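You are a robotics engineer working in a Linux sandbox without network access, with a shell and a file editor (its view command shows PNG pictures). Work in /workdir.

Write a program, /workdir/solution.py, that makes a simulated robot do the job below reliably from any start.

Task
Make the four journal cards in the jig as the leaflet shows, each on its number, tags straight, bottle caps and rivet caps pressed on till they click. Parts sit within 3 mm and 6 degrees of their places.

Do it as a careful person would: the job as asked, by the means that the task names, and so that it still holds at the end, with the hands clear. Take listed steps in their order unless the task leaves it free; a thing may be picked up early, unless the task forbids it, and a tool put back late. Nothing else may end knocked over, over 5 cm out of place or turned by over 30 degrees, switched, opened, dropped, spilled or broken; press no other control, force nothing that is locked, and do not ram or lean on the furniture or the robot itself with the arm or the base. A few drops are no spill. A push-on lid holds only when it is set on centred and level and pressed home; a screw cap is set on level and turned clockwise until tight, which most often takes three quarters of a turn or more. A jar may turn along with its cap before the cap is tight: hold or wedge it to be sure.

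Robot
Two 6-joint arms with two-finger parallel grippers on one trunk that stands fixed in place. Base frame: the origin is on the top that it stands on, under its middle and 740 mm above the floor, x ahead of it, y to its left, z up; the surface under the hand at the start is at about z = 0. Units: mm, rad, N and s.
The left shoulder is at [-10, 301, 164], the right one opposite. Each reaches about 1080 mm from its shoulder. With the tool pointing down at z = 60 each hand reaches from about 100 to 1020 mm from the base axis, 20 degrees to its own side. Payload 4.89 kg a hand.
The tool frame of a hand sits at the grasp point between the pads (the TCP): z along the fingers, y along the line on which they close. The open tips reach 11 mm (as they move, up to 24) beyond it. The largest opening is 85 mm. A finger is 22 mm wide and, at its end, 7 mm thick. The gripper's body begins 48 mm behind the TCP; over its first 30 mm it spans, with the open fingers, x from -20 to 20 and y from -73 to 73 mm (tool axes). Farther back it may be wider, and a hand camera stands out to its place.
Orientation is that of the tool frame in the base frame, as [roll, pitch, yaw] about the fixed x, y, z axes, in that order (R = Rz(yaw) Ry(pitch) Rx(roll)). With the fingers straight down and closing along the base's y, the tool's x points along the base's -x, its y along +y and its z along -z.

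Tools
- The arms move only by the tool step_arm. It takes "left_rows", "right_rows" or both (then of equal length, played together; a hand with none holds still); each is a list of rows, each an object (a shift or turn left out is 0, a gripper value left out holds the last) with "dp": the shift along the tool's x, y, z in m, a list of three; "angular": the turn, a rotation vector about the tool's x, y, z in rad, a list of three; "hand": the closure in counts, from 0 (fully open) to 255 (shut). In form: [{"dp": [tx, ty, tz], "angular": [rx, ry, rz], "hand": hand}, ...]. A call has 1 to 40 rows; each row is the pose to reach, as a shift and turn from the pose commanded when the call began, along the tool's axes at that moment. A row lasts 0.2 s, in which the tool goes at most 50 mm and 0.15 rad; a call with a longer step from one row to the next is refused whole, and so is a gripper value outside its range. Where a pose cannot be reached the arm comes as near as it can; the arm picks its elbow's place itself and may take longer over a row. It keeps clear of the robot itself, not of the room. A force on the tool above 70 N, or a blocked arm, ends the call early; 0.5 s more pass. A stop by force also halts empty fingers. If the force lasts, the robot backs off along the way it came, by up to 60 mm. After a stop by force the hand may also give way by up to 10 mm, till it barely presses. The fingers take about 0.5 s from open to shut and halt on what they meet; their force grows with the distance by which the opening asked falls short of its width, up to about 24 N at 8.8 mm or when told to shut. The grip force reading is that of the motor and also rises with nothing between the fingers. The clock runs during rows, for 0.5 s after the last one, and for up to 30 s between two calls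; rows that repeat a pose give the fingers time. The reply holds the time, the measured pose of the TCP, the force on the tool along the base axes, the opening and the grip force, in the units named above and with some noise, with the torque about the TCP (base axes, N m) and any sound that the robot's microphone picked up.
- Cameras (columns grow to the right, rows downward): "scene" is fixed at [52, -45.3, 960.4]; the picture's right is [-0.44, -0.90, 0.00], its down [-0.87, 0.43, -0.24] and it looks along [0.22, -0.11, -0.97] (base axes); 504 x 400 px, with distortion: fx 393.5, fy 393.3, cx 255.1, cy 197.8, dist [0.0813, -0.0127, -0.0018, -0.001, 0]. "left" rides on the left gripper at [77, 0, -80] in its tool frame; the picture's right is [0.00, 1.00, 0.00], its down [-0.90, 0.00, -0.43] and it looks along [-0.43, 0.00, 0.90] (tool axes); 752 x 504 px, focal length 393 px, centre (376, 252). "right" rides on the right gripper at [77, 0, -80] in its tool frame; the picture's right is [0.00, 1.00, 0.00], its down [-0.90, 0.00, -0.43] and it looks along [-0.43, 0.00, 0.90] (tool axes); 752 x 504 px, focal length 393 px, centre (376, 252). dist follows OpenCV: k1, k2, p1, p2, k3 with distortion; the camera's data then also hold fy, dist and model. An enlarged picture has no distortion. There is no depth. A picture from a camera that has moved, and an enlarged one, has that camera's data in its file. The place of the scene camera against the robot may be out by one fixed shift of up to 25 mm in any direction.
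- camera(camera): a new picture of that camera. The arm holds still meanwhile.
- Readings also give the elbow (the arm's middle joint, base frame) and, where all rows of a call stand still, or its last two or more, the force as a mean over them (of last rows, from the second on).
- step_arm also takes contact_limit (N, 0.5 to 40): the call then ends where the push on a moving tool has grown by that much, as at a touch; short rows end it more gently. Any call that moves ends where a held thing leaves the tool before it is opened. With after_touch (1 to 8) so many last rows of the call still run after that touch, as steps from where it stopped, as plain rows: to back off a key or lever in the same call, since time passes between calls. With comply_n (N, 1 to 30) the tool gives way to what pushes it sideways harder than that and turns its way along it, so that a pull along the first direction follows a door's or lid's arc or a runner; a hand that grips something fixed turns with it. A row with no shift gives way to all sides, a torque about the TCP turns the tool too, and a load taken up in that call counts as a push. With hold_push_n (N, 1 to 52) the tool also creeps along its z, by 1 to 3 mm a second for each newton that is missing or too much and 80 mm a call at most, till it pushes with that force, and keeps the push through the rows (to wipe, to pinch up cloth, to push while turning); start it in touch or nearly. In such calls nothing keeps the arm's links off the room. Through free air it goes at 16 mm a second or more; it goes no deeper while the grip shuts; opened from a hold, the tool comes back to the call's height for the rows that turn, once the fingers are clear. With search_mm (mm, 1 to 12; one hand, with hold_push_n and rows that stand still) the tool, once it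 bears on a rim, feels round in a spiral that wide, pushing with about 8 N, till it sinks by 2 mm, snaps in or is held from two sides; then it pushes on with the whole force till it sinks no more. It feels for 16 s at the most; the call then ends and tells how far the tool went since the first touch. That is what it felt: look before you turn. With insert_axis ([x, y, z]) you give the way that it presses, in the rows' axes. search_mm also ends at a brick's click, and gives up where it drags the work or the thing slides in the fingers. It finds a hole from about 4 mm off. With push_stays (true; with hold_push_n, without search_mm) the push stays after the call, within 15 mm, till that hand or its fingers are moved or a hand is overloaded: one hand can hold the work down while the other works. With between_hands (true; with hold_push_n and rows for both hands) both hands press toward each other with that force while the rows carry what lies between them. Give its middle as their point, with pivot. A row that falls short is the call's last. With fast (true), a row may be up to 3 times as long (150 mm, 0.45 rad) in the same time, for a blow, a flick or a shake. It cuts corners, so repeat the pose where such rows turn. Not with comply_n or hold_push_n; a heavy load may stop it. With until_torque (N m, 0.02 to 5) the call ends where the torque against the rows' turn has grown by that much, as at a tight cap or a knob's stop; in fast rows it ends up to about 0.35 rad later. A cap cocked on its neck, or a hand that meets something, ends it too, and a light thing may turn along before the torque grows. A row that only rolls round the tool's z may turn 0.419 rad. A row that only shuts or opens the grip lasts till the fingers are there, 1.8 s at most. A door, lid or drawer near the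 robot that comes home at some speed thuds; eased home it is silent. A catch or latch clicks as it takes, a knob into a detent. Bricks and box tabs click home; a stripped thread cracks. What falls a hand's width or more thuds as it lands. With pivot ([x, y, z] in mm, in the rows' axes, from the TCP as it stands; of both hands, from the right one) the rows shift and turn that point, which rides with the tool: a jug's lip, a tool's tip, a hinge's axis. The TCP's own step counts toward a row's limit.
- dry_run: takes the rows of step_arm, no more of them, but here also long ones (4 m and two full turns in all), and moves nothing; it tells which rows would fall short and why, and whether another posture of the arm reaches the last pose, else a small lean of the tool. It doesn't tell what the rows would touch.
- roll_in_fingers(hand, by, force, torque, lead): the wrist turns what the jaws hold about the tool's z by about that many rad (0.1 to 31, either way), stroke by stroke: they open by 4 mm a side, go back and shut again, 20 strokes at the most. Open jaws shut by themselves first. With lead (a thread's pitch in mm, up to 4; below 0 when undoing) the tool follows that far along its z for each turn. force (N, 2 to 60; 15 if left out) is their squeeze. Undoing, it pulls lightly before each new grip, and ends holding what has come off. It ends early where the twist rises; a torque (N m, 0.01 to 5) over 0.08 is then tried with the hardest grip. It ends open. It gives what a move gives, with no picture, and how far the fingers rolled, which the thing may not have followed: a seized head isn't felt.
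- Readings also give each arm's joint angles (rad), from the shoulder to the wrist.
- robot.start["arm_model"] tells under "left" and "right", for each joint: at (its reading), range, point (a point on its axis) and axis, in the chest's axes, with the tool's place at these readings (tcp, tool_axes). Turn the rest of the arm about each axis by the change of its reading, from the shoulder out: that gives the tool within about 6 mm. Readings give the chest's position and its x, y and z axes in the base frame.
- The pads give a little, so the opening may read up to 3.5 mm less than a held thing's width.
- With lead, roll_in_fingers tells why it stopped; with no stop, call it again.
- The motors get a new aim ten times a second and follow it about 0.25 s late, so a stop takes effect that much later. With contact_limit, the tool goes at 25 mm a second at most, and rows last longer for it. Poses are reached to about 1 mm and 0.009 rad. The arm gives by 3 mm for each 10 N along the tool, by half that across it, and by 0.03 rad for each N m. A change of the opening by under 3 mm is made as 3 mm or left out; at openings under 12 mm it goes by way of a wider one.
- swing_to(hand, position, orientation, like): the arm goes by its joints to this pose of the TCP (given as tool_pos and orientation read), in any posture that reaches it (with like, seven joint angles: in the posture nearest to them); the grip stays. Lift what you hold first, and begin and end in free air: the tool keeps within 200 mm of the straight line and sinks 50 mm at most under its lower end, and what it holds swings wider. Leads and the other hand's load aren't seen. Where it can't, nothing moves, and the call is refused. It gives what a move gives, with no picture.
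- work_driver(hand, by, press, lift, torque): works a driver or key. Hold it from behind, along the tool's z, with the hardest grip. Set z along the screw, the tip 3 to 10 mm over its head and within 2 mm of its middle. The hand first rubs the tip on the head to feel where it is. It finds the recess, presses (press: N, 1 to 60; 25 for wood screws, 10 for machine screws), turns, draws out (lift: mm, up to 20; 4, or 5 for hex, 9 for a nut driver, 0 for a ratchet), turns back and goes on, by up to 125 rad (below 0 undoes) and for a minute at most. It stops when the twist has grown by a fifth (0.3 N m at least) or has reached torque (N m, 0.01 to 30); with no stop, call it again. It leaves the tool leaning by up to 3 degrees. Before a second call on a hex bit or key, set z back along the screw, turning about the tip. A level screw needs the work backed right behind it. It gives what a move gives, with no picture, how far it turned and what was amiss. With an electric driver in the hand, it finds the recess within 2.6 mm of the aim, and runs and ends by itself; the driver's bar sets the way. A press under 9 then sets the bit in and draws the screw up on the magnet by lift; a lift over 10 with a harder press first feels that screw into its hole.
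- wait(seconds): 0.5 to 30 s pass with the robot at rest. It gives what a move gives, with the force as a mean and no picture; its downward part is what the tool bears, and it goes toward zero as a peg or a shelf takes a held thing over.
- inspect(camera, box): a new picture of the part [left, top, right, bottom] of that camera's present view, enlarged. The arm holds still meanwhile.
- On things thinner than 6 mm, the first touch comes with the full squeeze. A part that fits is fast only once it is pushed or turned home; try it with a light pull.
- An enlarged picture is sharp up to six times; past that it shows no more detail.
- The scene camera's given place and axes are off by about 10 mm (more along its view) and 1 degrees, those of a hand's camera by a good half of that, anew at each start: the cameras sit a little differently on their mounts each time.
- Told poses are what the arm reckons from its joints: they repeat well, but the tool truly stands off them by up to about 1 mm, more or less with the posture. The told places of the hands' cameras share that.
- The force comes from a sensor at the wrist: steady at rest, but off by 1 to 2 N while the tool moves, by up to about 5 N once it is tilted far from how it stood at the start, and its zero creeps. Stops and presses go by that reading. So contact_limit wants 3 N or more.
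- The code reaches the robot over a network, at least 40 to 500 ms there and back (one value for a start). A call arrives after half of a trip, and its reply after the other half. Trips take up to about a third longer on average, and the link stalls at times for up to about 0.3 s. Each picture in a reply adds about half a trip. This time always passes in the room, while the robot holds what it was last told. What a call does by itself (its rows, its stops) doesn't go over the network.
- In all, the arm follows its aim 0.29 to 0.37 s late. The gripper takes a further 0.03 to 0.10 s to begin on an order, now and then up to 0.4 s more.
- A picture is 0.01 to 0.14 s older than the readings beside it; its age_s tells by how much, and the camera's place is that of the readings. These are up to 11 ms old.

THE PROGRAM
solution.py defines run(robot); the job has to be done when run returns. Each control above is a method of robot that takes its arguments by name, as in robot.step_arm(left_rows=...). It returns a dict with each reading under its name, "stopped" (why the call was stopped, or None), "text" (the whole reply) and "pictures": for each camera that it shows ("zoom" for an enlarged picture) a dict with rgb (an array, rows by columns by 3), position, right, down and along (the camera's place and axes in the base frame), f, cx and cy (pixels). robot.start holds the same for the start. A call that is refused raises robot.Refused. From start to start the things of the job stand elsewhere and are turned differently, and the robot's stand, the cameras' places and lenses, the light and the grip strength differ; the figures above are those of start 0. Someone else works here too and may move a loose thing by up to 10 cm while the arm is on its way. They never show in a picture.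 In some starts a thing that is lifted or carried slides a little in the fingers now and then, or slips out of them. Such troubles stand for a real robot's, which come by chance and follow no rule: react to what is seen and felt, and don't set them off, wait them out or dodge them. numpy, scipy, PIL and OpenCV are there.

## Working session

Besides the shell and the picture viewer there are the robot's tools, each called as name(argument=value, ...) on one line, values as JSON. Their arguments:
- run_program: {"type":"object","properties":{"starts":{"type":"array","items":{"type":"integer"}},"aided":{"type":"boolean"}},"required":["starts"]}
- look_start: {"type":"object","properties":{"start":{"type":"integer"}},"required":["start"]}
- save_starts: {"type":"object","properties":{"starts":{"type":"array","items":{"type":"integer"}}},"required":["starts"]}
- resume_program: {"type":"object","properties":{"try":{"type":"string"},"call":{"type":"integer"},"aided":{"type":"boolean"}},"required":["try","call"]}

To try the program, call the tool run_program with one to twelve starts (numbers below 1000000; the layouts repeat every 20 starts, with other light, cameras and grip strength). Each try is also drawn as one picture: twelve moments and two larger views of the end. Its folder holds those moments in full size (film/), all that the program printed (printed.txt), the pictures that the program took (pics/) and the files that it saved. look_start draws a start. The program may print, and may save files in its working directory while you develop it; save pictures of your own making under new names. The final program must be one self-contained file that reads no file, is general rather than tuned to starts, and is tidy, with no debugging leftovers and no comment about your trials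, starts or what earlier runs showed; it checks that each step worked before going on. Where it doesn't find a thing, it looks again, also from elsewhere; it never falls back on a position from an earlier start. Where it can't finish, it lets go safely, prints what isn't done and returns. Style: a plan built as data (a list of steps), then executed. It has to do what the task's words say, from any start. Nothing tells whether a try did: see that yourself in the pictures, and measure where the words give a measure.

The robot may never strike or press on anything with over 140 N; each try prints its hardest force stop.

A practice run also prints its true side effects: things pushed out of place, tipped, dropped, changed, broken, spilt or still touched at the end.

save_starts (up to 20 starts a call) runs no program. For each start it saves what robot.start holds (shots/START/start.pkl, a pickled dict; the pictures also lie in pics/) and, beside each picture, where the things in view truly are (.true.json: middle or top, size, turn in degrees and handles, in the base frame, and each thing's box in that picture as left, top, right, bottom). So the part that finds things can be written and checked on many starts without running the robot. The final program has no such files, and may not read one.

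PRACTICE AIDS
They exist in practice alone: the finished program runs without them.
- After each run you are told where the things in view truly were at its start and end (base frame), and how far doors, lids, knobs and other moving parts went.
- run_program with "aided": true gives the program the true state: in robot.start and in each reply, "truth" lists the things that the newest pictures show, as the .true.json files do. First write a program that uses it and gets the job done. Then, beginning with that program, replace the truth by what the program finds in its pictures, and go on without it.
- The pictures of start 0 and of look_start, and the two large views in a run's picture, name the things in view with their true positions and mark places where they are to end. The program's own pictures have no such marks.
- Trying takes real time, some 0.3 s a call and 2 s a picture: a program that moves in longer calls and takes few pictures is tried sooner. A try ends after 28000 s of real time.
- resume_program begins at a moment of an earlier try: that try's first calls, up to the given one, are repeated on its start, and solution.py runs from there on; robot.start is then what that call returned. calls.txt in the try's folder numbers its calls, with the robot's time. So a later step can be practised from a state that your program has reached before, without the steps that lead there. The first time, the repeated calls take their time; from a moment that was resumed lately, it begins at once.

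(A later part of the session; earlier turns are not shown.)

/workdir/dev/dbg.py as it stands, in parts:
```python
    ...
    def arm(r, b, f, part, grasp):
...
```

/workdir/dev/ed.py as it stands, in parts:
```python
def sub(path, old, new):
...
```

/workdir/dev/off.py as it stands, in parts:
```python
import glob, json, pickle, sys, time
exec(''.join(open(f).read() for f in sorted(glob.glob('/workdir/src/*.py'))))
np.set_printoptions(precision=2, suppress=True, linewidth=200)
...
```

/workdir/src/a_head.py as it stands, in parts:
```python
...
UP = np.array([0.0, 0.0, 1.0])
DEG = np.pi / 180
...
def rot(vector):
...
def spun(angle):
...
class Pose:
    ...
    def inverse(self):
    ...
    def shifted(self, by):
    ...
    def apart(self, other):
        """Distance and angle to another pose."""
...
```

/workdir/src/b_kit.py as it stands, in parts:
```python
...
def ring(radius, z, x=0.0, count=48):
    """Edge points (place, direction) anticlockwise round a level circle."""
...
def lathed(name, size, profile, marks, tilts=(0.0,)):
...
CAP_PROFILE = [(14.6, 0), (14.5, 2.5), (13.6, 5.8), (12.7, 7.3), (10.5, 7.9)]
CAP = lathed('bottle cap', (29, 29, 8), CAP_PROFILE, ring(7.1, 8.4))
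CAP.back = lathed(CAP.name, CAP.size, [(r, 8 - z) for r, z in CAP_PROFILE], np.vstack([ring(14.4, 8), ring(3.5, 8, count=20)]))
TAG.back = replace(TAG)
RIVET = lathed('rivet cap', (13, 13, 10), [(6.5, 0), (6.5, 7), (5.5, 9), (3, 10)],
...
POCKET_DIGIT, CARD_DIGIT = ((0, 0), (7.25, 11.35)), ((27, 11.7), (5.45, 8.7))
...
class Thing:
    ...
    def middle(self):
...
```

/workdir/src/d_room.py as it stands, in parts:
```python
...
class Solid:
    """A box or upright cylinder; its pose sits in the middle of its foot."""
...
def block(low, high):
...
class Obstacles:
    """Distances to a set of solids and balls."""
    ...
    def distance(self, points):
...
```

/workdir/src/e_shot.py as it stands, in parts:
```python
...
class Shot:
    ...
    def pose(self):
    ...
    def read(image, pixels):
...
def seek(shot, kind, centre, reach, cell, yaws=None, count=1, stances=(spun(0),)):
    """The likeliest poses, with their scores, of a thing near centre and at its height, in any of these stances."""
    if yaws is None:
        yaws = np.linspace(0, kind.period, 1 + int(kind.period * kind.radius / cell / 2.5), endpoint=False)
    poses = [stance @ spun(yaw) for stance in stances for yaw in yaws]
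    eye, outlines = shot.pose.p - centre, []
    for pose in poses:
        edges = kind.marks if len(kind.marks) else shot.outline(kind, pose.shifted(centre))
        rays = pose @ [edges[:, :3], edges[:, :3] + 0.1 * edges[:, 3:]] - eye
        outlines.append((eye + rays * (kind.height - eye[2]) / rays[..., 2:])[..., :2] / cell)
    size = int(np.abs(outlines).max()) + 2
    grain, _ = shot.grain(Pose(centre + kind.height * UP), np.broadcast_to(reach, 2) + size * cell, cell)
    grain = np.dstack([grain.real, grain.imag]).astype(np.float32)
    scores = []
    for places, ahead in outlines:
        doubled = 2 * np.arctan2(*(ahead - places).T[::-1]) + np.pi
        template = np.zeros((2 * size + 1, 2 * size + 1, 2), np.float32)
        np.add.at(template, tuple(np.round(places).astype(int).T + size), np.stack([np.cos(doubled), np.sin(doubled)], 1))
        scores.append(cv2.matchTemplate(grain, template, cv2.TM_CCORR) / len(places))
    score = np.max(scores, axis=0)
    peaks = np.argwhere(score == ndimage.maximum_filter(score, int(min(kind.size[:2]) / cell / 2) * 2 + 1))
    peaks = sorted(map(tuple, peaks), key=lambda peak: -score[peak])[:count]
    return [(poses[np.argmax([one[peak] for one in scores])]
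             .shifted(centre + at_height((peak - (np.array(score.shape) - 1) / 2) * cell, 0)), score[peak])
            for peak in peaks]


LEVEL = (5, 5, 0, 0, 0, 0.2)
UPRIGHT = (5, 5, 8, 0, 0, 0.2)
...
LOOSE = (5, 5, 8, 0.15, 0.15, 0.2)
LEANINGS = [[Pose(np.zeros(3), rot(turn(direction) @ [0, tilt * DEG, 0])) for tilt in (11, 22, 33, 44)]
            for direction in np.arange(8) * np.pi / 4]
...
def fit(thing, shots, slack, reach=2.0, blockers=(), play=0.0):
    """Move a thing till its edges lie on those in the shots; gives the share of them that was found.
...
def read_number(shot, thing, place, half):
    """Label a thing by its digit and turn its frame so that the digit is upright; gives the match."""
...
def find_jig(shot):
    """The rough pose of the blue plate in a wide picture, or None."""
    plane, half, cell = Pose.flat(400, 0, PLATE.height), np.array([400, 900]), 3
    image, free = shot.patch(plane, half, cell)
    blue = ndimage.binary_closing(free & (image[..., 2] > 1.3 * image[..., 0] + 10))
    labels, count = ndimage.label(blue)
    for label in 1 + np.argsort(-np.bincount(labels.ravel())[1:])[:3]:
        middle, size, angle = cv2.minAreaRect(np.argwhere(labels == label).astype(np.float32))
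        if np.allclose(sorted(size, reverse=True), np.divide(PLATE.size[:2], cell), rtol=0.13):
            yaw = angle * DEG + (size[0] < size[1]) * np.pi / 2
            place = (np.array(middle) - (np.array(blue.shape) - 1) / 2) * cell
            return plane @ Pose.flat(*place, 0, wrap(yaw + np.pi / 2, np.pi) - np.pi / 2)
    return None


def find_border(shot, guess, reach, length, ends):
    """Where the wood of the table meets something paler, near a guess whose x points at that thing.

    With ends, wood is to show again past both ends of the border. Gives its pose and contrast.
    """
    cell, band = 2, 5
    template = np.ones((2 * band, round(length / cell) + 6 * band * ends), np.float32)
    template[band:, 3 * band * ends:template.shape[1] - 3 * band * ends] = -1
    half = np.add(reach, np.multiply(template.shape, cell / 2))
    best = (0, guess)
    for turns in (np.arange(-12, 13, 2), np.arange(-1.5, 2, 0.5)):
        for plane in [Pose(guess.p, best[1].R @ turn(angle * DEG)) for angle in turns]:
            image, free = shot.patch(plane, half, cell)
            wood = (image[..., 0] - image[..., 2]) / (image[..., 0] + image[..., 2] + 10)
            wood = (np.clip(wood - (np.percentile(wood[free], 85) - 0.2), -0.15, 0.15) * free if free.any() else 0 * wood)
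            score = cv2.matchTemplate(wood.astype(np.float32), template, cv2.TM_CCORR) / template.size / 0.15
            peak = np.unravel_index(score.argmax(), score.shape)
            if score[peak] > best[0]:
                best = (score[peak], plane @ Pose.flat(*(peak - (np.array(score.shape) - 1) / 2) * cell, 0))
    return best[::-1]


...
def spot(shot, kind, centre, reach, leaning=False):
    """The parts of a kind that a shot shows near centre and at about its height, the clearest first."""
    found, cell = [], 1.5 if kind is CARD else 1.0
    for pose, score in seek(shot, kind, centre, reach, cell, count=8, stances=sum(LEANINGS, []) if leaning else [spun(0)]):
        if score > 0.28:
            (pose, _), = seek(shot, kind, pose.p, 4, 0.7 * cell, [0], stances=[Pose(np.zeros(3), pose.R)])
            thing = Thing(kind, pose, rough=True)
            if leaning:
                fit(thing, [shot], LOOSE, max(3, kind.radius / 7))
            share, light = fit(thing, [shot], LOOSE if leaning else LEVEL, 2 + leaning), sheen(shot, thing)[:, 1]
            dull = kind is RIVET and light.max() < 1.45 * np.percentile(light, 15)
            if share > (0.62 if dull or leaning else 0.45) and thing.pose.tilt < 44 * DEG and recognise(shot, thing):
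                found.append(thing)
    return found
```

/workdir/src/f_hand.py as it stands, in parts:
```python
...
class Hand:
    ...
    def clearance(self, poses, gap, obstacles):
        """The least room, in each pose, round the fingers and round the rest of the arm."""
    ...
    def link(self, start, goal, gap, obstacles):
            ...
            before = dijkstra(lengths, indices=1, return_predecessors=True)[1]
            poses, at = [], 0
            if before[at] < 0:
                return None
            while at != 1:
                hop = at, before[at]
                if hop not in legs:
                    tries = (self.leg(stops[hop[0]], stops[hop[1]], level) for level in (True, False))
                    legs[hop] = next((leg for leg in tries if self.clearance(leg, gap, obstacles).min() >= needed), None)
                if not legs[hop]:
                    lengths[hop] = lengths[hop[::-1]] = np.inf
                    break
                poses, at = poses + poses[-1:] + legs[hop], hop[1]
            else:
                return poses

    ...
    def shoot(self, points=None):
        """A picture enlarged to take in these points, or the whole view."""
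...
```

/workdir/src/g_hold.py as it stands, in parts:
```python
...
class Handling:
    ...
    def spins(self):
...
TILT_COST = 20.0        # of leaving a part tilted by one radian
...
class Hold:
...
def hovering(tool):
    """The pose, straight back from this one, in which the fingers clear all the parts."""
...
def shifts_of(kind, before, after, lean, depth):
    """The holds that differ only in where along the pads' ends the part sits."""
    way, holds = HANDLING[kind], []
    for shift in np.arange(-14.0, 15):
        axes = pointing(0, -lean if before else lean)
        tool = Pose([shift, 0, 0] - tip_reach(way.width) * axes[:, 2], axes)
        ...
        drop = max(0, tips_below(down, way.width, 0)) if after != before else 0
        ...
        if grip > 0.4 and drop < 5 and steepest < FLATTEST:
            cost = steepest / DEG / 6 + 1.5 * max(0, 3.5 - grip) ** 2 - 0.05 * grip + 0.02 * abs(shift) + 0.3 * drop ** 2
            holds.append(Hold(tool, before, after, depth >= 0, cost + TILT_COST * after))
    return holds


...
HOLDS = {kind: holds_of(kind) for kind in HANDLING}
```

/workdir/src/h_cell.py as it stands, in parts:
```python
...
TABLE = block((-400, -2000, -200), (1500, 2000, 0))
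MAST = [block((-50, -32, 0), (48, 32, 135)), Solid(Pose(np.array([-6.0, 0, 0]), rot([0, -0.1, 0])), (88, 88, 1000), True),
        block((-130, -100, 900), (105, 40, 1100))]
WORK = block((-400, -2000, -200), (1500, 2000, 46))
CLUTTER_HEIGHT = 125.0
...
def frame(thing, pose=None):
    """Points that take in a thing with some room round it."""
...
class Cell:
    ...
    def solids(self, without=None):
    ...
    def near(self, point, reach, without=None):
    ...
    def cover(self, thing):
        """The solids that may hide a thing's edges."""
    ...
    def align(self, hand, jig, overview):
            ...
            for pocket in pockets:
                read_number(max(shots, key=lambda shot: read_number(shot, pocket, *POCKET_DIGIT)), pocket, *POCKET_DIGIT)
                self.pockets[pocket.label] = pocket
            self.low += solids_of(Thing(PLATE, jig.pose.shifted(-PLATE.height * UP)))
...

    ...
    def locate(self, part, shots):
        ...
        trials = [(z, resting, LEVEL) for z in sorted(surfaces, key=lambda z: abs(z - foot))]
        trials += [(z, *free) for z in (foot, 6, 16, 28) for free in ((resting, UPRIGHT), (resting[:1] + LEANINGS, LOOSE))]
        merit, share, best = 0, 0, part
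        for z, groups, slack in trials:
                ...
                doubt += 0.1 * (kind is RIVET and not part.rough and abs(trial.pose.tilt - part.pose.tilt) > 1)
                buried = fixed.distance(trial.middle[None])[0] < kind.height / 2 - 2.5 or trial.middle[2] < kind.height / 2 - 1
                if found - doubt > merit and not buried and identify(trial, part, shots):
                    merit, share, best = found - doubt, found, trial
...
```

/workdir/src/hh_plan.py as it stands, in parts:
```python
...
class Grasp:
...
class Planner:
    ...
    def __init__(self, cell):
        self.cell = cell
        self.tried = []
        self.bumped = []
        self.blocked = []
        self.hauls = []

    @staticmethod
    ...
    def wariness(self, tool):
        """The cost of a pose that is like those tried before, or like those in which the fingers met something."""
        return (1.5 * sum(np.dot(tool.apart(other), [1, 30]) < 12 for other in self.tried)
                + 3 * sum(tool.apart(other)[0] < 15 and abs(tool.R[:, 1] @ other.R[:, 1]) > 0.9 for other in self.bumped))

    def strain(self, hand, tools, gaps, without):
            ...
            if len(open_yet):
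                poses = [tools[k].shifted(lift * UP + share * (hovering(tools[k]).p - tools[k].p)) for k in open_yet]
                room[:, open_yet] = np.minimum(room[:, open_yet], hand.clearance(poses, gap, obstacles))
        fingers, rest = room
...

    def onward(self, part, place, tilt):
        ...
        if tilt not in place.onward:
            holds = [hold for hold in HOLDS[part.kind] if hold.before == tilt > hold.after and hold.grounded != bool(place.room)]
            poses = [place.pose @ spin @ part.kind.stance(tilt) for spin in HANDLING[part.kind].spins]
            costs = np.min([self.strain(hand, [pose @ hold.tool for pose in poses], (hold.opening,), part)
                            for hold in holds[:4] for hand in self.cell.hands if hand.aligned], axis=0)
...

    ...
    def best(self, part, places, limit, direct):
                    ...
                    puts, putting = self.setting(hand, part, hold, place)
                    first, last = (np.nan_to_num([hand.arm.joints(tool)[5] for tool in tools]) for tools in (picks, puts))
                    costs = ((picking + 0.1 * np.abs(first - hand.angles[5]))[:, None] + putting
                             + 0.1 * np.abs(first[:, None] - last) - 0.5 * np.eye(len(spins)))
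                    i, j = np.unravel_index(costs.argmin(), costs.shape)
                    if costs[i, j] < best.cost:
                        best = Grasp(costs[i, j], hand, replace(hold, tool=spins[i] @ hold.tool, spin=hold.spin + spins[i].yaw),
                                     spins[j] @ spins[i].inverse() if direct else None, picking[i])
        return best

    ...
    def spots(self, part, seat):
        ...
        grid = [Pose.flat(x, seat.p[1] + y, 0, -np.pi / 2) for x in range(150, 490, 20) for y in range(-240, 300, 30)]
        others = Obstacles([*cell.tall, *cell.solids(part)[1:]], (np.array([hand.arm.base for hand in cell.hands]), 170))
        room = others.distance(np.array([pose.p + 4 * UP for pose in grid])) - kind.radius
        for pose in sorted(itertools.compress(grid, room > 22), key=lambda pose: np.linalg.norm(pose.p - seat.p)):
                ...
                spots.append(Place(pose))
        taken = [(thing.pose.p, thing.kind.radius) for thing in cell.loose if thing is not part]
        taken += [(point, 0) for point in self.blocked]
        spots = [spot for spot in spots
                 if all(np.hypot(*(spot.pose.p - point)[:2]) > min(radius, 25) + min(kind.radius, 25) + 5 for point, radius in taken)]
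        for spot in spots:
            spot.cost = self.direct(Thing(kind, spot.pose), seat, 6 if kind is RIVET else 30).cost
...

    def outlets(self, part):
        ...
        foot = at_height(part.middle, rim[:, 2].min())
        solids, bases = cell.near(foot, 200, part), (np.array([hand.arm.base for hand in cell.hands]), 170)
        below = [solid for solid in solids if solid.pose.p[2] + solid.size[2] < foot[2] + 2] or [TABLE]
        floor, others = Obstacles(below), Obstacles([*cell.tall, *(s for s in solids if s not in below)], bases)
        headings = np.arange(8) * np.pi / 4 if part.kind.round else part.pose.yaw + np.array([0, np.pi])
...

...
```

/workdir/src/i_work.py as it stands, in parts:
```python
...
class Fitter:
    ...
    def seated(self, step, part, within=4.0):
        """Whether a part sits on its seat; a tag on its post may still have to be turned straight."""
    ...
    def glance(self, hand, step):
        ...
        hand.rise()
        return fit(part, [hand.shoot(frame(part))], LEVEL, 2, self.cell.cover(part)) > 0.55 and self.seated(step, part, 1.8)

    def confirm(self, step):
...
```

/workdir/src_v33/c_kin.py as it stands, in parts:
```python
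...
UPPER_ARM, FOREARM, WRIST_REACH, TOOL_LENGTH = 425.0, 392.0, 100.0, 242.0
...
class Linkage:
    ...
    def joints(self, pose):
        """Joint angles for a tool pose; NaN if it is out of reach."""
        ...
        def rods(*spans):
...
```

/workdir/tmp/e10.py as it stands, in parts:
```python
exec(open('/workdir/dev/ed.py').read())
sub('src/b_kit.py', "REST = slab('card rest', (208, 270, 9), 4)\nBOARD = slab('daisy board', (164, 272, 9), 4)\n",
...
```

```bash
cd /workdir && cat dev/t_d.py dev/t_l.py dev/t_plan.py dev/sum.py
```

```text
# t_d.py RUN nsteps_done kindname shots x,y,z
exec(open('/workdir/dev/off.py').read())
def scene(run, done):
    k=int(run.split('start')[1]); cell = loadcell(k, f'/workdir/runs/{run}/survey.pkl')
    for p in cell.loose:
        if HANDLING[p.kind].stand: cell.stands.append((p.kind, p.pose))
    f = Fitter(cell)
    for step in PLAN[:done]:
        part = f.find(step); cell.loose.remove(part); part.pose = f.seat(step); cell.placed[step.key] = part
    return cell, f, PLAN[done], f.find(PLAN[done])
def simulate(f, step, part, n=5):
    seat=f.seat(step)
    for _ in range(n):
        t1 = time.time()
        try: g = f.planner.choose(part, seat)
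        except Trouble as e: print('   FAIL', e, f'{time.time()-t1:.1f}s'); break
        print(f"   {part.pose.p.round()} t{part.pose.tilt/DEG:.0f} {show(g, part)} {time.time()-t1:.1f}s", flush=True)
        if g.goal: break
        if g.haul is not None: part.pose = part.pose.shifted(g.haul); continue
        g.hand.load, g.hand.hold = part, g.hold
        tool = f.planner.landing(g.hand, seat); g.hand.load = None
        print(f"      put lean {180-tool.tilt/DEG:.0f} cam {'up' if tool.R[2,0]>0 else 'down'} yaw {tool.yaw/DEG:.0f}")
        P = tool @ g.hold.tool.inverse()
        if g.hold.after < 1.5 and g.hold.before: P = Pose.flat(*P.p[:2], 0, P.yaw)
        part.pose = P
if __name__ == '__main__':
  for a in sys.argv[1:]:
    run, done, idx, p = a.split(':'); idx=eval(idx)
    cell, f, step, part = scene(run, int(done))
    st, hands, shots = loadstate(run, idx); shots=[shots[i] for i in idx]
    part.pose = Pose(np.array(eval(p), float)); part.rough=True
    t=time.time(); print(a, cell.locate(part, shots), part, part.pose.p, part.pose.R[:, 2], f'{time.time()-t:.1f}s')
    cell.loose.remove(part)
    print('   sightings', [(q.pose.p.round().tolist()) for q in cell.sightings(shots[0], part.kind, part.pose.p, 55, True) if cell.is_new(q, shots[0])]); cell.loose.append(part)
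    simulate(f, step, part)
exec(open('/workdir/dev/off.py').read())
import re
run = sys.argv[1]
lines = [l for l in open(f'/workdir/runs/{run}/log.txt') if 'locate' in l and (len(sys.argv) < 3 or sys.argv[2] in l)]
cell = loadcell(int(run.split('start')[1]), f'/workdir/runs/{run}/survey.pkl')
for l in lines:
    idx = eval(re.search(r'shots (\[.*?\])', l).group(1)); was = np.array(re.search(r'was \[(.*?)\]', l).group(1).split(), float)
    kind = next(k for n, k in KINDS.items() if n in l.split('[')[1])
    st, hands, shots = loadstate(run, idx)
    part = Thing(kind, Pose(was)); part.pose = Pose(at_height(was, 0)) if was[2] < 11 and kind is RIVET else part.pose
    cell.loose = [part]
    old = fit; rs = []
    def spy(*a): r = old(*a); rs.append(round(float(r), 2)); return r
    fit = spy; t = time.time(); ok = cell.locate(part, [shots[i] for i in idx]); fit = old
    print(idx, ok, part.pose.p, part.pose.R[:, 2], sorted(rs)[::-1][:3], len(rs), f'{time.time()-t:.1f}s', '| before', l[l.index('locate')+7:][:75])
exec(open('/workdir/dev/off.py').read())
if __name__ == '__main__':
    for k in map(int, sys.argv[1].split(',')) if len(sys.argv) > 1 else range(20):
        cell = loadcell(k); fixcell(cell, k); f = Fitter(cell); t0 = time.time()
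        out = []
        for step in PLAN[:20]:
            part = f.find(step); seat = f.seat(step)
            for _ in range(5):
                t1 = time.time()
                try: g = f.planner.choose(part, seat)
                except Trouble as e: out.append(f'   {step} {part.pose.p[:2].round()} FAIL {time.time()-t1:.1f}s'); break
                if g.cost > 8 or not g.goal or _: out.append(f"   {step} {part.pose.p[:2].round()} {show(g, part)} {time.time()-t1:.1f}s")
                if g.goal: break
                if g.haul is not None: part.pose = part.pose.shifted(g.haul); continue
                g.hand.load, g.hand.hold = part, g.hold
                tool = f.planner.landing(g.hand, seat); g.hand.load = None
                P = tool @ g.hold.tool.inverse(); lv = P @ part.kind.stance(g.hold.after).inverse()
                if g.hold.after == np.pi/2: lv = Pose.flat(*lv.p, np.arctan2(P.R[1,2], P.R[0,2]))
                else: lv = Pose.flat(*lv.p, lv.yaw)
                if part.kind is RIVET: lv.p[2] = 0
                part.pose = lv @ part.kind.stance(g.hold.after if g.hold.after > 1 else 0)
            cell.loose.remove(part); part.pose = seat; cell.placed[step.kind, step.number] = part
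            if HANDLING[step.kind].loose:
                h, t = f.planner.presser(part, seat)
                if t.tilt < np.pi - 0.01: out.append(f'   {step} press lean {180-t.tilt/DEG:.0f}')
        print(k, round(time.time()-t0, 1), flush=True); print('\n'.join(out)) if out else None
import sys,glob,re
for r in sorted(glob.glob(f'/workdir/runs/{sys.argv[1]}_*')):
    L=open(r+'/log.txt').read().split('\n'); print(r.split('/')[-1])
    steps=[]; cur=None
    for l in L:
        m=re.match(r'\[(\d+) (\d+)s\] (.*)',l)
        if not m: continue
        n,t,x=int(m[1]),int(m[2]),m[3].strip()
        if x.startswith('== FAILED'): cur and cur['ev'].append('**'+x[3:70]); continue
        if x.startswith('==') and not (x.startswith('== card') and 'review' in x and cur and not cur['name'].endswith('review') and 'rivet cap on card 9' not in cur['name']):
            cur=dict(name=x[3:],n=n,ev=[]); steps.append(cur)
        elif cur:
            cur['end']=n
            e=None
            if 'INJECTED' in x: e='INJ'
            elif 'LANDED' in x: e=re.sub(r'.*?(\[.*?\]) yaw (\S+) tilt (\S+).*',r'\1t\3',x).replace('.0','').replace(' ','')
            elif 'TROUBLE' in x: e={'Dropped':'drop'}.get(x.split()[2], re.sub(r'the |rivet cap|bottle cap|daisy \w+|tag|card \d| on | their | way | to ','',x[18:].split('|')[0]).strip()[:22])
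            elif 'dragged' in x: e='drag'
            elif 'landing' in x: e='relay'
            elif 'search failed' in x: e='nosearch'
            elif 'STOP' in x and 'left the' not in x: e=x[:40]
            if e and (not cur['ev'] or cur['ev'][-1]!=e): cur['ev'].append(e)
    for s in steps:
        if s['ev']: print(f"  {s['n']}-{s.get('end')} {s['name']}:", '; '.join(s['ev'])[:int(sys.argv[2]) if len(sys.argv)>2 else 230])
```

```bash
cd /workdir && (timeout 500 python dev/t_plan.py 19,2,14 > tmp/p0.txt 2>&1 &) ; timeout 300 python dev/t_d.py 034_start19:11:92,94:424,-368,9 2>&1 | cut -c1-220; timeout 250 python dev/t_l.py 035_start19 rivet 2>&1 | cut -c1-200 | head -14; cat tmp/p0.txt | cut -c1-160
```

```text
034_start19:11:92,94:424,-368,9 True bottle cap [ 422.86 -378.28   17.  ] [-0. -0. -1.] 4.9s
   sightings [[423.0, -378.0, 9.0]]
   [ 423. -378.   17.] t180 52.3 right lean 53 cam down yaw 59 x -11 open 39 depth -7.9 RELAY 180>66 2.8s
      put lean 61 cam up yaw 120
   [152.  13.   0.] t0 9.4 right lean 0 cam down yaw -115 x 0 open 39 depth -0.0 direct 0.1s
[132, 133] True [ 147.68 -123.36   -0.  ] [-0.  0.  1.] [0.96, 0.96, 0.65] 52 1.2s | before True rivet cap [ 147.68 -123.36   -0.  ] yaw 1.7 tilt 0.0 was [ 150.   -123
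[134, 135] True [ 147.63 -123.19   -0.  ] [0. 0. 1.] [0.95, 0.95, 0.67] 52 1.2s | before True rivet cap [ 147.63 -123.19   -0.  ] yaw 1.7 tilt 0.0 was [ 147.68 -123
[139, 140] True [ 511.2  -417.51   10.  ] [-0.  0. -1.] [0.9, 0.9, 0.74] 104 2.3s | before True rivet cap [ 511.2  -417.51   10.  ] yaw -90.1 tilt 180.0 was [ 510.97 
[141, 142] True [ 510.74 -418.1    10.  ] [ 0. -0. -1.] [0.94, 0.94, 0.77] 104 2.6s | before True rivet cap [ 510.74 -418.1    10.  ] yaw -90.1 tilt 180.0 was [ 511.2  
[144, 145] True [ 398.56 -308.73   -0.  ] [0. 0. 1.] [0.92, 0.92, 0.61] 52 1.1s | before True rivet cap [ 398.56 -308.73   -0.  ] yaw -0.1 tilt 0.0 was [ 398.64 -30
[146, 147] True [ 398.47 -308.54   -0.  ] [0. 0. 1.] [0.95, 0.95, 0.74] 52 1.2s | before True rivet cap [ 398.47 -308.54   -0.  ] yaw -0.1 tilt 0.0 was [ 398.56 -30
[148, 149] True [ 398.45 -308.75   -0.  ] [-0. -0.  1.] [0.94, 0.94, 0.67] 52 1.2s | before True rivet cap [ 398.45 -308.75   -0.  ] yaw -0.1 tilt 0.0 was [ 398.47 -30
[150, 151] True [ 398.45 -308.98   -0.  ] [-0. -0.  1.] [0.94, 0.94, 0.7] 52 1.2s | before True rivet cap [ 398.45 -308.98   -0.  ] yaw -0.1 tilt 0.0 was [ 398.45 -30
[152, 153] True [ 398.48 -308.9    -0.  ] [-0. -0.  1.] [0.94, 0.94, 0.73] 52 1.2s | before True rivet cap [ 398.48 -308.9    -0.  ] yaw -0.1 tilt 0.0 was [ 398.45 -30
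[154, 155] True [ 398.82 -308.4    -0.  ] [0. 0. 1.] [0.93, 0.93, 0.71] 52 1.2s | before True rivet cap [ 398.82 -308.41   -0.  ] yaw -0.1 tilt 0.0 was [ 398.48 -30
[156, 157] True [ 398.46 -308.67    0.  ] [0. 0. 1.] [0.93, 0.93, 0.84] 52 1.3s | before True rivet cap [ 398.46 -308.67    0.  ] yaw -0.1 tilt 0.0 was [ 398.82 -30
[158, 159] True [ 398.39 -308.7    -0.  ] [-0.  0.  1.] [0.93, 0.93, 0.67] 52 1.3s | before True rivet cap [ 398.39 -308.7    -0.  ] yaw -0.1 tilt 0.0 was [ 398.46 -30
[160, 161] True [ 398.72 -308.38    0.  ] [0. 0. 1.] [0.94, 0.94, 0.69] 52 1.4s | before True rivet cap [ 398.72 -308.38    0.  ] yaw -0.1 tilt 0.0 was [ 398.39 -30
[162, 163] True [ 398.47 -308.5    -0.  ] [0. 0. 1.] [0.93, 0.93, 0.77] 52 1.1s | before True rivet cap [ 398.47 -308.5    -0.  ] yaw -0.1 tilt 0.0 was [ 398.72 -30
19 38.1
   rivet cap on card 5 [ 511. -418.] 46.4 left lean 37 cam down yaw 180 x 15 open 21 depth -10.0 RELAY 180>90 4.6s
   rivet cap on card 5 [171. -20.] 15.4 right lean 37 cam up yaw -80 x -20 open 21 depth -6.5 RELAY 90>22 3.5s
   rivet cap on card 5 [ 470. -225.] -1.1 right lean 0 cam down yaw -130 x 0 open 21 depth -0.0 direct 0.1s
   rivet cap on card 3 [ 479. -478.] 9.3 left lean 24 cam down yaw 110 x -2 open 21 depth -0.0 direct 0.5s
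   rivet cap on card 9 [ 599. -400.] 4.4 left lean 42 cam down yaw 100 x -7 open 0 depth 13.8 HAUL [-42.43 -42.43   0.  ] 17.3s
   rivet cap on card 9 [ 557. -443.] 9.7 right lean 24 cam up yaw -80 x -1 open 21 depth -0.0 direct 0.7s
2 48.0
```

```bash
cd /workdir && cat tmp/p0.txt | tail -n +8 | cut -c1-150; cat src/*.py > tmp/all.py; python -m pyflakes tmp/all.py 2>&1 | head; python -m pycodestyle --version 2>&1 | head -1; awk 'length>120 {print FILENAME":"FNR": "length}' src/*.py; cat src/c_kin.py; python - <<'E'
import ast,re,collections
s=open('/workdir/tmp/all.py').read(); t=ast.parse(s)
names=set()
for n in ast.walk(t):
    if isinstance(n,(ast.FunctionDef,ast.ClassDef)): names.add(n.name)
    if isinstance(n,ast.Name) and isinstance(n.ctx,ast.Store): names.add(n.id)
    if isinstance(n,ast.arg): names.add(n.arg)
    if isinstance(n,ast.Attribute) and isinstance(n.ctx,ast.Store): names.add(n.attr)
print([n for n in names if len(re.findall(r'\b'+n+r'\b',s))<2])
for f in ast.walk(t):
    if isinstance(f,ast.FunctionDef):
        st={n.id for n in ast.walk(f) if isinstance(n,ast.Name) and isinstance(n.ctx,ast.Store)}|{a.arg for a in f.args.args}
        ld={n.id for n in ast.walk(f) if isinstance(n,ast.Name) and isinstance(n.ctx,ast.Load)}
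        if st-ld-{'_','self'}: print(f.name, st-ld)
E
```

```text
2 48.0
   rivet cap on card 5 [ 164. -341.] 6.4 right lean 30 cam down yaw 20 x 6 open 21 depth 0.0 RELAY 0>0 5.2s
   rivet cap on card 5 [190. -15.] -1.1 right lean 0 cam down yaw -130 x 0 open 21 depth -0.0 direct 0.1s
   rivet cap on card 3 [ 431. -503.] 46.0 left lean 30 cam down yaw 100 x 2 open 21 depth -10.0 RELAY 180>90 7.1s
   rivet cap on card 3 [185. -31.] 15.0 right lean 37 cam up yaw -80 x -20 open 21 depth -6.5 RELAY 90>22 4.3s
   rivet cap on card 3 [190. 155.] -0.9 right lean 0 cam down yaw -120 x 0 open 21 depth -0.0 direct 0.1s
   rivet cap on card 9 [ 591. -400.] 5.0 left lean 35 cam down yaw 88 x -7 open 0 depth 13.5 HAUL [-69.28 -40.     0.  ] 15.2s
   rivet cap on card 9 [ 521. -440.] 7.8 left lean 18 cam down yaw 120 x -3 open 21 depth -0.0 direct 0.5s
14 6.4
   card 9 [ 232. -260.] 12.7 left lean 18 cam down yaw 88 x -5 open 68 depth -6.0 direct 1.2s
   tag on card 3 [ 390. -163.] 9.0 left lean 12 cam up yaw -92 x -7 open 28 depth -2.6 direct 0.7s
python3.13: No module named pyflakes
python3.13: No module named pycodestyle
src/b_kit.py:91: 127
src/c_kin.py:110: 121
src/e_shot.py:142: 122
src/e_shot.py:246: 122
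src/e_shot.py:341: 123
src/f_hand.py:215: 121
src/g_hold.py:88: 121
src/h_cell.py:6: 122
src/h_cell.py:182: 121
src/h_cell.py:303: 123
src/h_cell.py:316: 127
src/hh_plan.py:49: 122
src/hh_plan.py:67: 129
src/hh_plan.py:106: 122
src/hh_plan.py:111: 128
src/hh_plan.py:125: 121
src/hh_plan.py:133: 134
src/i_work.py:260: 124
# ---------------------------------------------------------------- the arm's shape

UPPER_ARM, FOREARM, WRIST_REACH, TOOL_LENGTH = 425.0, 392.0, 100.0, 242.0
SHOULDER_SIDE, FOREARM_SIDE, WRIST_SIDE = 138.0, 7.0, 134.0
FOLDED = 2.8
OPEN = 85.0
PAD_WIDTH, PAD_THICKNESS = 22.0, 7.0
CAMERA_MOUNT = Pose(np.array([77.0, 0.0, -80.0]),
                    rot([0, -25.5 * DEG, 0]) @ turn(np.pi / 2))


def tip_reach(gap):
    """How far the fingertips stand beyond the TCP at an opening."""
    return np.sqrt(57.15 ** 2 - (gap / 2 - 5.5) ** 2) - 32.85


def hand_balls(gap):
    """Balls (x, y, z, radius) in the tool frame over the hand's body, and over its fingers."""
    tip, half = tip_reach(gap), gap / 2
    body = [(0, 0, z, 41) for z in (-135, -115)]
    body += [(80, y, z, 22) for y in (-8, 8) for z in (-95, -108)]
    body += [(-41, y, z, 16) for y in (-9, 9) for z in (-88, -110)]
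    fingers = []
    for side in (-1, 1):
        knuckle, elbow = np.array([55 + gap / 12, tip - 80 - gap / 8]), np.array([half + 26, tip - 44])
        body += [(0, side * 22, z, 23) for z in (-72, -90)]
        for x in (-1, 1):
            body += [(6 * x, side * y, z, 9) for y, z in np.linspace(knuckle, elbow, 4)]
            body += [(13 * x, side * y, z, 7) for y, z in np.linspace((13, -70), (half + 8, tip - 37), 5)[1:]]
        for x in (-1, 0, 1):
            fingers += [(7.5 * x, side * (half + 3.5), tip - 3.5, 3.5)]
            fingers += [(11 * x, side * (half + out), tip, 0) for out in (0, PAD_THICKNESS)]
            fingers += [(5 * x, side * (half + 6), tip - back, 6.5) for back in (12, 22, 32)]
    return np.array(body, float), np.array(fingers, float)


class Linkage:
    """Kinematics of one arm; the left one is the mirror image of the right one."""

    def __init__(self, model, chest):
        self.base = np.array(chest, float) + model['point'][0]
        self.mirror = np.array([1.0, model['axis'][0][2], 1.0]).round()
        self.limits = np.delete(np.array(model['range'], float), 2, axis=0)

    def joints(self, pose):
        """Joint angles for a tool pose; NaN if it is out of reach."""
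        x, z = pose.R[:, 0] * self.mirror, pose.R[:, 2] * self.mirror
        wrist = (pose.p - self.base) * self.mirror - TOOL_LENGTH * z
        radius = np.hypot(wrist[0], wrist[1])
        if radius < WRIST_SIDE + 5:
            return np.full(6, np.nan)
        pan = np.arctan2(wrist[1], wrist[0]) - np.arcsin(WRIST_SIDE / radius)
        c, s = np.cos(pan), np.sin(pan)
        frame = np.array([[c, s, 0], [-s, c, 0], [0, 0, 1]])
        x, z, wrist = frame @ x, frame @ z, frame @ wrist
        slope = np.arctan2(-z[0], -z[2])
        a = np.array([np.cos(slope), 0, -np.sin(slope)])
        out, up = wrist[0] - WRIST_REACH * a[0], wrist[2] - WRIST_REACH * a[2]
        bend = (out ** 2 + up ** 2 - UPPER_ARM ** 2 - FOREARM ** 2) / (2 * UPPER_ARM * FOREARM)
        if abs(bend) > 1:
            return np.full(6, np.nan)
        elbow = np.arccos(bend)
        lift = np.arctan2(out, up) - np.arctan2(FOREARM * np.sin(elbow), UPPER_ARM + FOREARM * bend)
        b = np.array([z[1] * a[2], z[2] * a[0] - z[0] * a[2], -z[1] * a[0]])
        return np.array([pan, lift, elbow, lift + elbow - slope, np.arccos(z[1]),
                         np.arctan2(-x @ b, -x @ a)])

    def slack(self, q):
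        """Least distance of the joints from their limits and from a stretched or folded elbow."""
        q = np.atleast_2d(q)
        ends = np.minimum(q - self.limits[:, 0], self.limits[:, 1] - q).min(axis=1)
        return np.min([ends, (q[:, 2] - 0.2) / 2, FOLDED - q[:, 2]], axis=0)

    def frames(self, q):
        """Shoulder axis, elbow, wrist joints, wrist axis, TCP and tool axes for rows of angles."""
        q = np.atleast_2d(q)[:, :, None]
        zero = 0 * q[:, 0]
        u = np.hstack([np.cos(q[:, 0]), np.sin(q[:, 0]), zero])
        v = np.hstack([-np.sin(q[:, 0]), np.cos(q[:, 0]), zero])
        bent, slope = q[:, 1] + q[:, 2], q[:, 1] + q[:, 2] - q[:, 3]
        elbow = UPPER_ARM * (np.sin(q[:, 1]) * u + np.cos(q[:, 1]) * UP) + FOREARM_SIDE * v
        first = elbow + FOREARM * (np.sin(bent) * u + np.cos(bent) * UP)
        a = np.cos(slope) * u - np.sin(slope) * UP
        second = first + (WRIST_SIDE - FOREARM_SIDE) * v
        z = np.cos(q[:, 4]) * v + np.sin(q[:, 4]) * np.cross(v, a)
        x = -np.cos(q[:, 5]) * a - np.sin(q[:, 5]) * np.cross(z, a)
        tcp = second + WRIST_REACH * a + TOOL_LENGTH * z
        v, a, x, z = (w * self.mirror for w in (v, a, x, z))
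        elbow, first, second, tcp = (w * self.mirror + self.base for w in (elbow, first, second, tcp))
        return v, elbow, first, second, a, tcp, np.stack([x, np.cross(z, x), z], axis=-1)

    def poses(self, q):
        return [Pose(p, R) for p, R in zip(*self.frames(q)[-2:])]

    def balls(self, q, gap):
        """Centres (a row for each posture) and radii of balls over the parts of the arm."""
        v, elbow, first, second, a, tcp, axes = self.frames(q)
        z, base = axes[:, :, 2], self.base + 0 * v
        shoulder, knee = base + SHOULDER_SIDE * v, elbow + (SHOULDER_SIDE - FOREARM_SIDE) * v

        def rods(*spans):
            centres = [one + t * (two - one) for one, two, _, n in spans for t in np.linspace(0, 1, n)]
            return np.stack(centres, axis=1), np.array([r for _, _, r, n in spans for _ in range(n)])

        body, fingers = ((tcp[:, None] + np.einsum('nij,mj->nmi', axes, b[:, :3]), b[:, 3]) for b in hand_balls(gap))
        root = shoulder + 0.25 * (knee - shoulder)
        return {'column': rods((base - 150 * UP, base, 58, 1), (base - 95 * UP, base - 25 * UP, 77, 3),
                               (base, shoulder, 64, 3), (shoulder, root, 58, 3)),
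                'arm': rods((root, knee, 56, 7), (knee, elbow + 15 * v, 58, 3), (elbow, first, 41, 9)),
                'wrist': rods((first - 20 * v, second, 42, 5), (second - 12 * a, second + (WRIST_REACH + 10) * a, 42, 5),
                              (tcp - (TOOL_LENGTH + 20) * z, tcp - 160 * z, 42, 4)),
                'body': body, 'fingers': fingers}
['__matmul__']
find_jig {'count'}
```

```bash
cd /workdir && cp -r src src_v36pre && cat > tmp/e11.py <<'E'
exec(open('/workdir/dev/ed.py').read())
sub('src/b_kit.py', "CAP.back = lathed(CAP.name, CAP.size, [(r, 8 - z) for r, z in CAP_PROFILE], np.vstack([ring(14.4, 8), ring(3.5, 8, count=20)]))",
 "CAP.back = lathed(CAP.name, CAP.size, [(r, 8 - z) for r, z in CAP_PROFILE],\n                  np.vstack([ring(14.4, 8), ring(3.5, 8, count=20)]))")
sub('src/c_kin.py', "                'wrist': rods((first - 20 * v, second, 42, 5), (second - 12 * a, second + (WRIST_REACH + 10) * a, 42, 5),\n",
 "                'wrist': rods((first - 20 * v, second, 42, 5),\n                              (second - 12 * a, second + (WRIST_REACH + 10) * a, 42, 5),\n")
sub('src/e_shot.py', "        np.add.at(template, tuple(np.round(places).astype(int).T + size), np.stack([np.cos(doubled), np.sin(doubled)], 1))\n",
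 "        cells = tuple(np.round(places).astype(int).T + size)\n        np.add.at(template, cells, np.stack([np.cos(doubled), np.sin(doubled)], axis=1))\n")
sub('src/e_shot.py', "            wood = (np.clip(wood - (np.percentile(wood[free], 85) - 0.2), -0.15, 0.15) * free if free.any() else 0 * wood)\n",
 "            middling = np.percentile(wood[free], 85) - 0.2 if free.any() else 0\n            wood = np.clip(wood - middling, -0.15, 0.15) * free\n")
sub('src/e_shot.py', "    for pose, score in seek(shot, kind, centre, reach, cell, count=8, stances=sum(LEANINGS, []) if leaning else [spun(0)]):\n",
 "    stances = sum(LEANINGS, []) if leaning else [spun(0)]\n    for pose, score in seek(shot, kind, centre, reach, cell, count=8, stances=stances):\n")
sub('src/e_shot.py', "    labels, count = ndimage.label(blue)", "    labels, _ = ndimage.label(blue)")
sub('src/f_hand.py', """                    legs[hop] = next((leg for leg in tries if self.clearance(leg, gap, obstacles).min() >= needed), None)
""", """                    clear = (leg for leg in tries if self.clearance(leg, gap, obstacles).min() >= needed)
                    legs[hop] = next(clear, None)
""")
sub('src/g_hold.py', """            cost = steepest / DEG / 6 + 1.5 * max(0, 3.5 - grip) ** 2 - 0.05 * grip + 0.02 * abs(shift) + 0.3 * drop ** 2
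            holds.append(Hold(tool, before, after, depth >= 0, cost + TILT_COST * after))
""", """            cost = steepest / DEG / 6 + 1.5 * max(0, 3.5 - grip) ** 2 - 0.05 * grip + 0.02 * abs(shift)
            holds.append(Hold(tool, before, after, depth >= 0, cost + 0.3 * drop ** 2 + TILT_COST * after))
""")
sub('src/h_cell.py', """MAST = [block((-50, -32, 0), (48, 32, 135)), Solid(Pose(np.array([-6.0, 0, 0]), rot([0, -0.1, 0])), (88, 88, 1000), True),
""", """MAST = [block((-50, -32, 0), (48, 32, 135)),
        Solid(Pose(np.array([-6.0, 0, 0]), rot([0, -0.1, 0])), (88, 88, 1000), True),
""")
sub('src/h_cell.py', """                read_number(max(shots, key=lambda shot: read_number(shot, pocket, *POCKET_DIGIT)), pocket, *POCKET_DIGIT)
""", """                clearest = max(shots, key=lambda shot: read_number(shot, pocket, *POCKET_DIGIT))
                read_number(clearest, pocket, *POCKET_DIGIT)
""")
sub('src/h_cell.py', """        trials += [(z, *free) for z in (foot, 6, 16, 28) for free in ((resting, UPRIGHT), (resting[:1] + LEANINGS, LOOSE))]
""", """        freer = (resting, UPRIGHT), (resting[:1] + LEANINGS, LOOSE)
        trials += [(z, *free) for z in (foot, 6, 16, 28) for free in freer]
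""")
sub('src/h_cell.py', """                buried = fixed.distance(trial.middle[None])[0] < kind.height / 2 - 2.5 or trial.middle[2] < kind.height / 2 - 1
""", """                buried = min(fixed.distance(trial.middle[None])[0] + 2.5, trial.middle[2] + 1) < kind.height / 2
""")
sub('src/hh_plan.py', """                poses = [tools[k].shifted(lift * UP + share * (hovering(tools[k]).p - tools[k].p)) for k in open_yet]
""", """                poses = [tools[k].shifted(lift * UP + share * (hovering(tools[k]).p - tools[k].p)) for k in open_yet]
""")
sub('src/hh_plan.py', """            holds = [hold for hold in HOLDS[part.kind] if hold.before == tilt > hold.after and hold.grounded != bool(place.room)]
""", """            holds = [hold for hold in HOLDS[part.kind]
                     if hold.before == tilt > hold.after and hold.grounded != bool(place.room)]
""")
sub('src/hh_plan.py', """                    first, last = (np.nan_to_num([hand.arm.joints(tool)[5] for tool in tools]) for tools in (picks, puts))
""", """                    first, last = (np.nan_to_num([hand.arm.joints(tool)[5] for tool in tools])
                                   for tools in (picks, puts))
""")
sub('src/hh_plan.py', """                        best = Grasp(costs[i, j], hand, replace(hold, tool=spins[i] @ hold.tool, spin=hold.spin + spins[i].yaw),
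                                     spins[j] @ spins[i].inverse() if direct else None, picking[i])
""", """                        chosen = replace(hold, tool=spins[i] @ hold.tool, spin=hold.spin + spins[i].yaw)
                        goal = spins[j] @ spins[i].inverse() if direct else None
                        best = Grasp(costs[i, j], hand, chosen, goal, picking[i])
""")
sub('src/hh_plan.py', """        others = Obstacles([*cell.tall, *cell.solids(part)[1:]], (np.array([hand.arm.base for hand in cell.hands]), 170))
""", """        others = Obstacles([*cell.tall, *cell.solids(part)[1:]], self.bases)
""")
sub('src/hh_plan.py', """        solids, bases = cell.near(foot, 200, part), (np.array([hand.arm.base for hand in cell.hands]), 170)
""", """        solids = cell.near(foot, 200, part)
""")
sub('src/hh_plan.py', "if s not in below)], bases)", "if s not in below)], self.bases)")
sub('src/hh_plan.py', """        self.tried = []
        self.bumped = []
        self.blocked = []
        self.hauls = []
""", """        self.bases = np.array([hand.arm.base for hand in cell.hands]), 170      # balls in which no part is left
        self.tried = []         # tool poses from which parts have been taken
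        self.bumped = []        # tool poses that the fingers could not come down to
        self.blocked = []       # spots where there was no room to lay a part down
        self.hauls = []         # where parts have been dragged from, and which way
""")
sub('src/hh_plan.py', """        taken = [(thing.pose.p, thing.kind.radius) for thing in cell.loose if thing is not part]
        taken += [(point, 0) for point in self.blocked]
        spots = [spot for spot in spots
                 if all(np.hypot(*(spot.pose.p - point)[:2]) > min(radius, 25) + min(kind.radius, 25) + 5 for point, radius in taken)]
""", """        taken = [(thing.pose.p, min(thing.kind.radius, 25)) for thing in cell.loose if thing is not part]
        taken += [(point, 0) for point in self.blocked]
        spots = [spot for spot in spots if all(np.hypot(*(spot.pose.p - point)[:2]) > radius + min(kind.radius, 25) + 5
                                               for point, radius in taken)]
""")
sub('src/hh_plan.py', """        return (1.5 * sum(np.dot(tool.apart(other), [1, 30]) < 12 for other in self.tried)
                + 3 * sum(tool.apart(other)[0] < 15 and abs(tool.R[:, 1] @ other.R[:, 1]) > 0.9 for other in self.bumped))
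""", """        repeats = sum(np.dot(tool.apart(other), [1, 30]) < 12 for other in self.tried)
        bumps = sum(tool.apart(other)[0] < 15 and abs(tool.R[:, 1] @ other.R[:, 1]) > 0.9 for other in self.bumped)
        return 1.5 * repeats + 3 * bumps
""")
sub('src/i_work.py', """        return fit(part, [hand.shoot(frame(part))], LEVEL, 2, self.cell.cover(part)) > 0.55 and self.seated(step, part, 1.8)
""", """        share = fit(part, [hand.shoot(frame(part))], LEVEL, 2, self.cell.cover(part))
        return share > 0.55 and self.seated(step, part, 1.8)
""")
import glob
for k, f in enumerate(sorted(glob.glob('/workdir/src/*.py'))):
    s = open(f).read().strip('\n') + '\n'
    open(f, 'w').write(('\n\n' if k else '') + s)
E
python tmp/e11.py; awk 'length>120 {print FILENAME":"FNR": "length}' src/*.py; cat src/*.py > tmp/all.py; grep -n -B1 -A1 '[[:space:]]$' tmp/all.py | head; python - <<'E'
import re
s=open('/workdir/tmp/all.py').read(); print(len(re.findall(r'\n\n\n\n',s)))
E
./build.sh
```

```text
0
2172 solution.py
```

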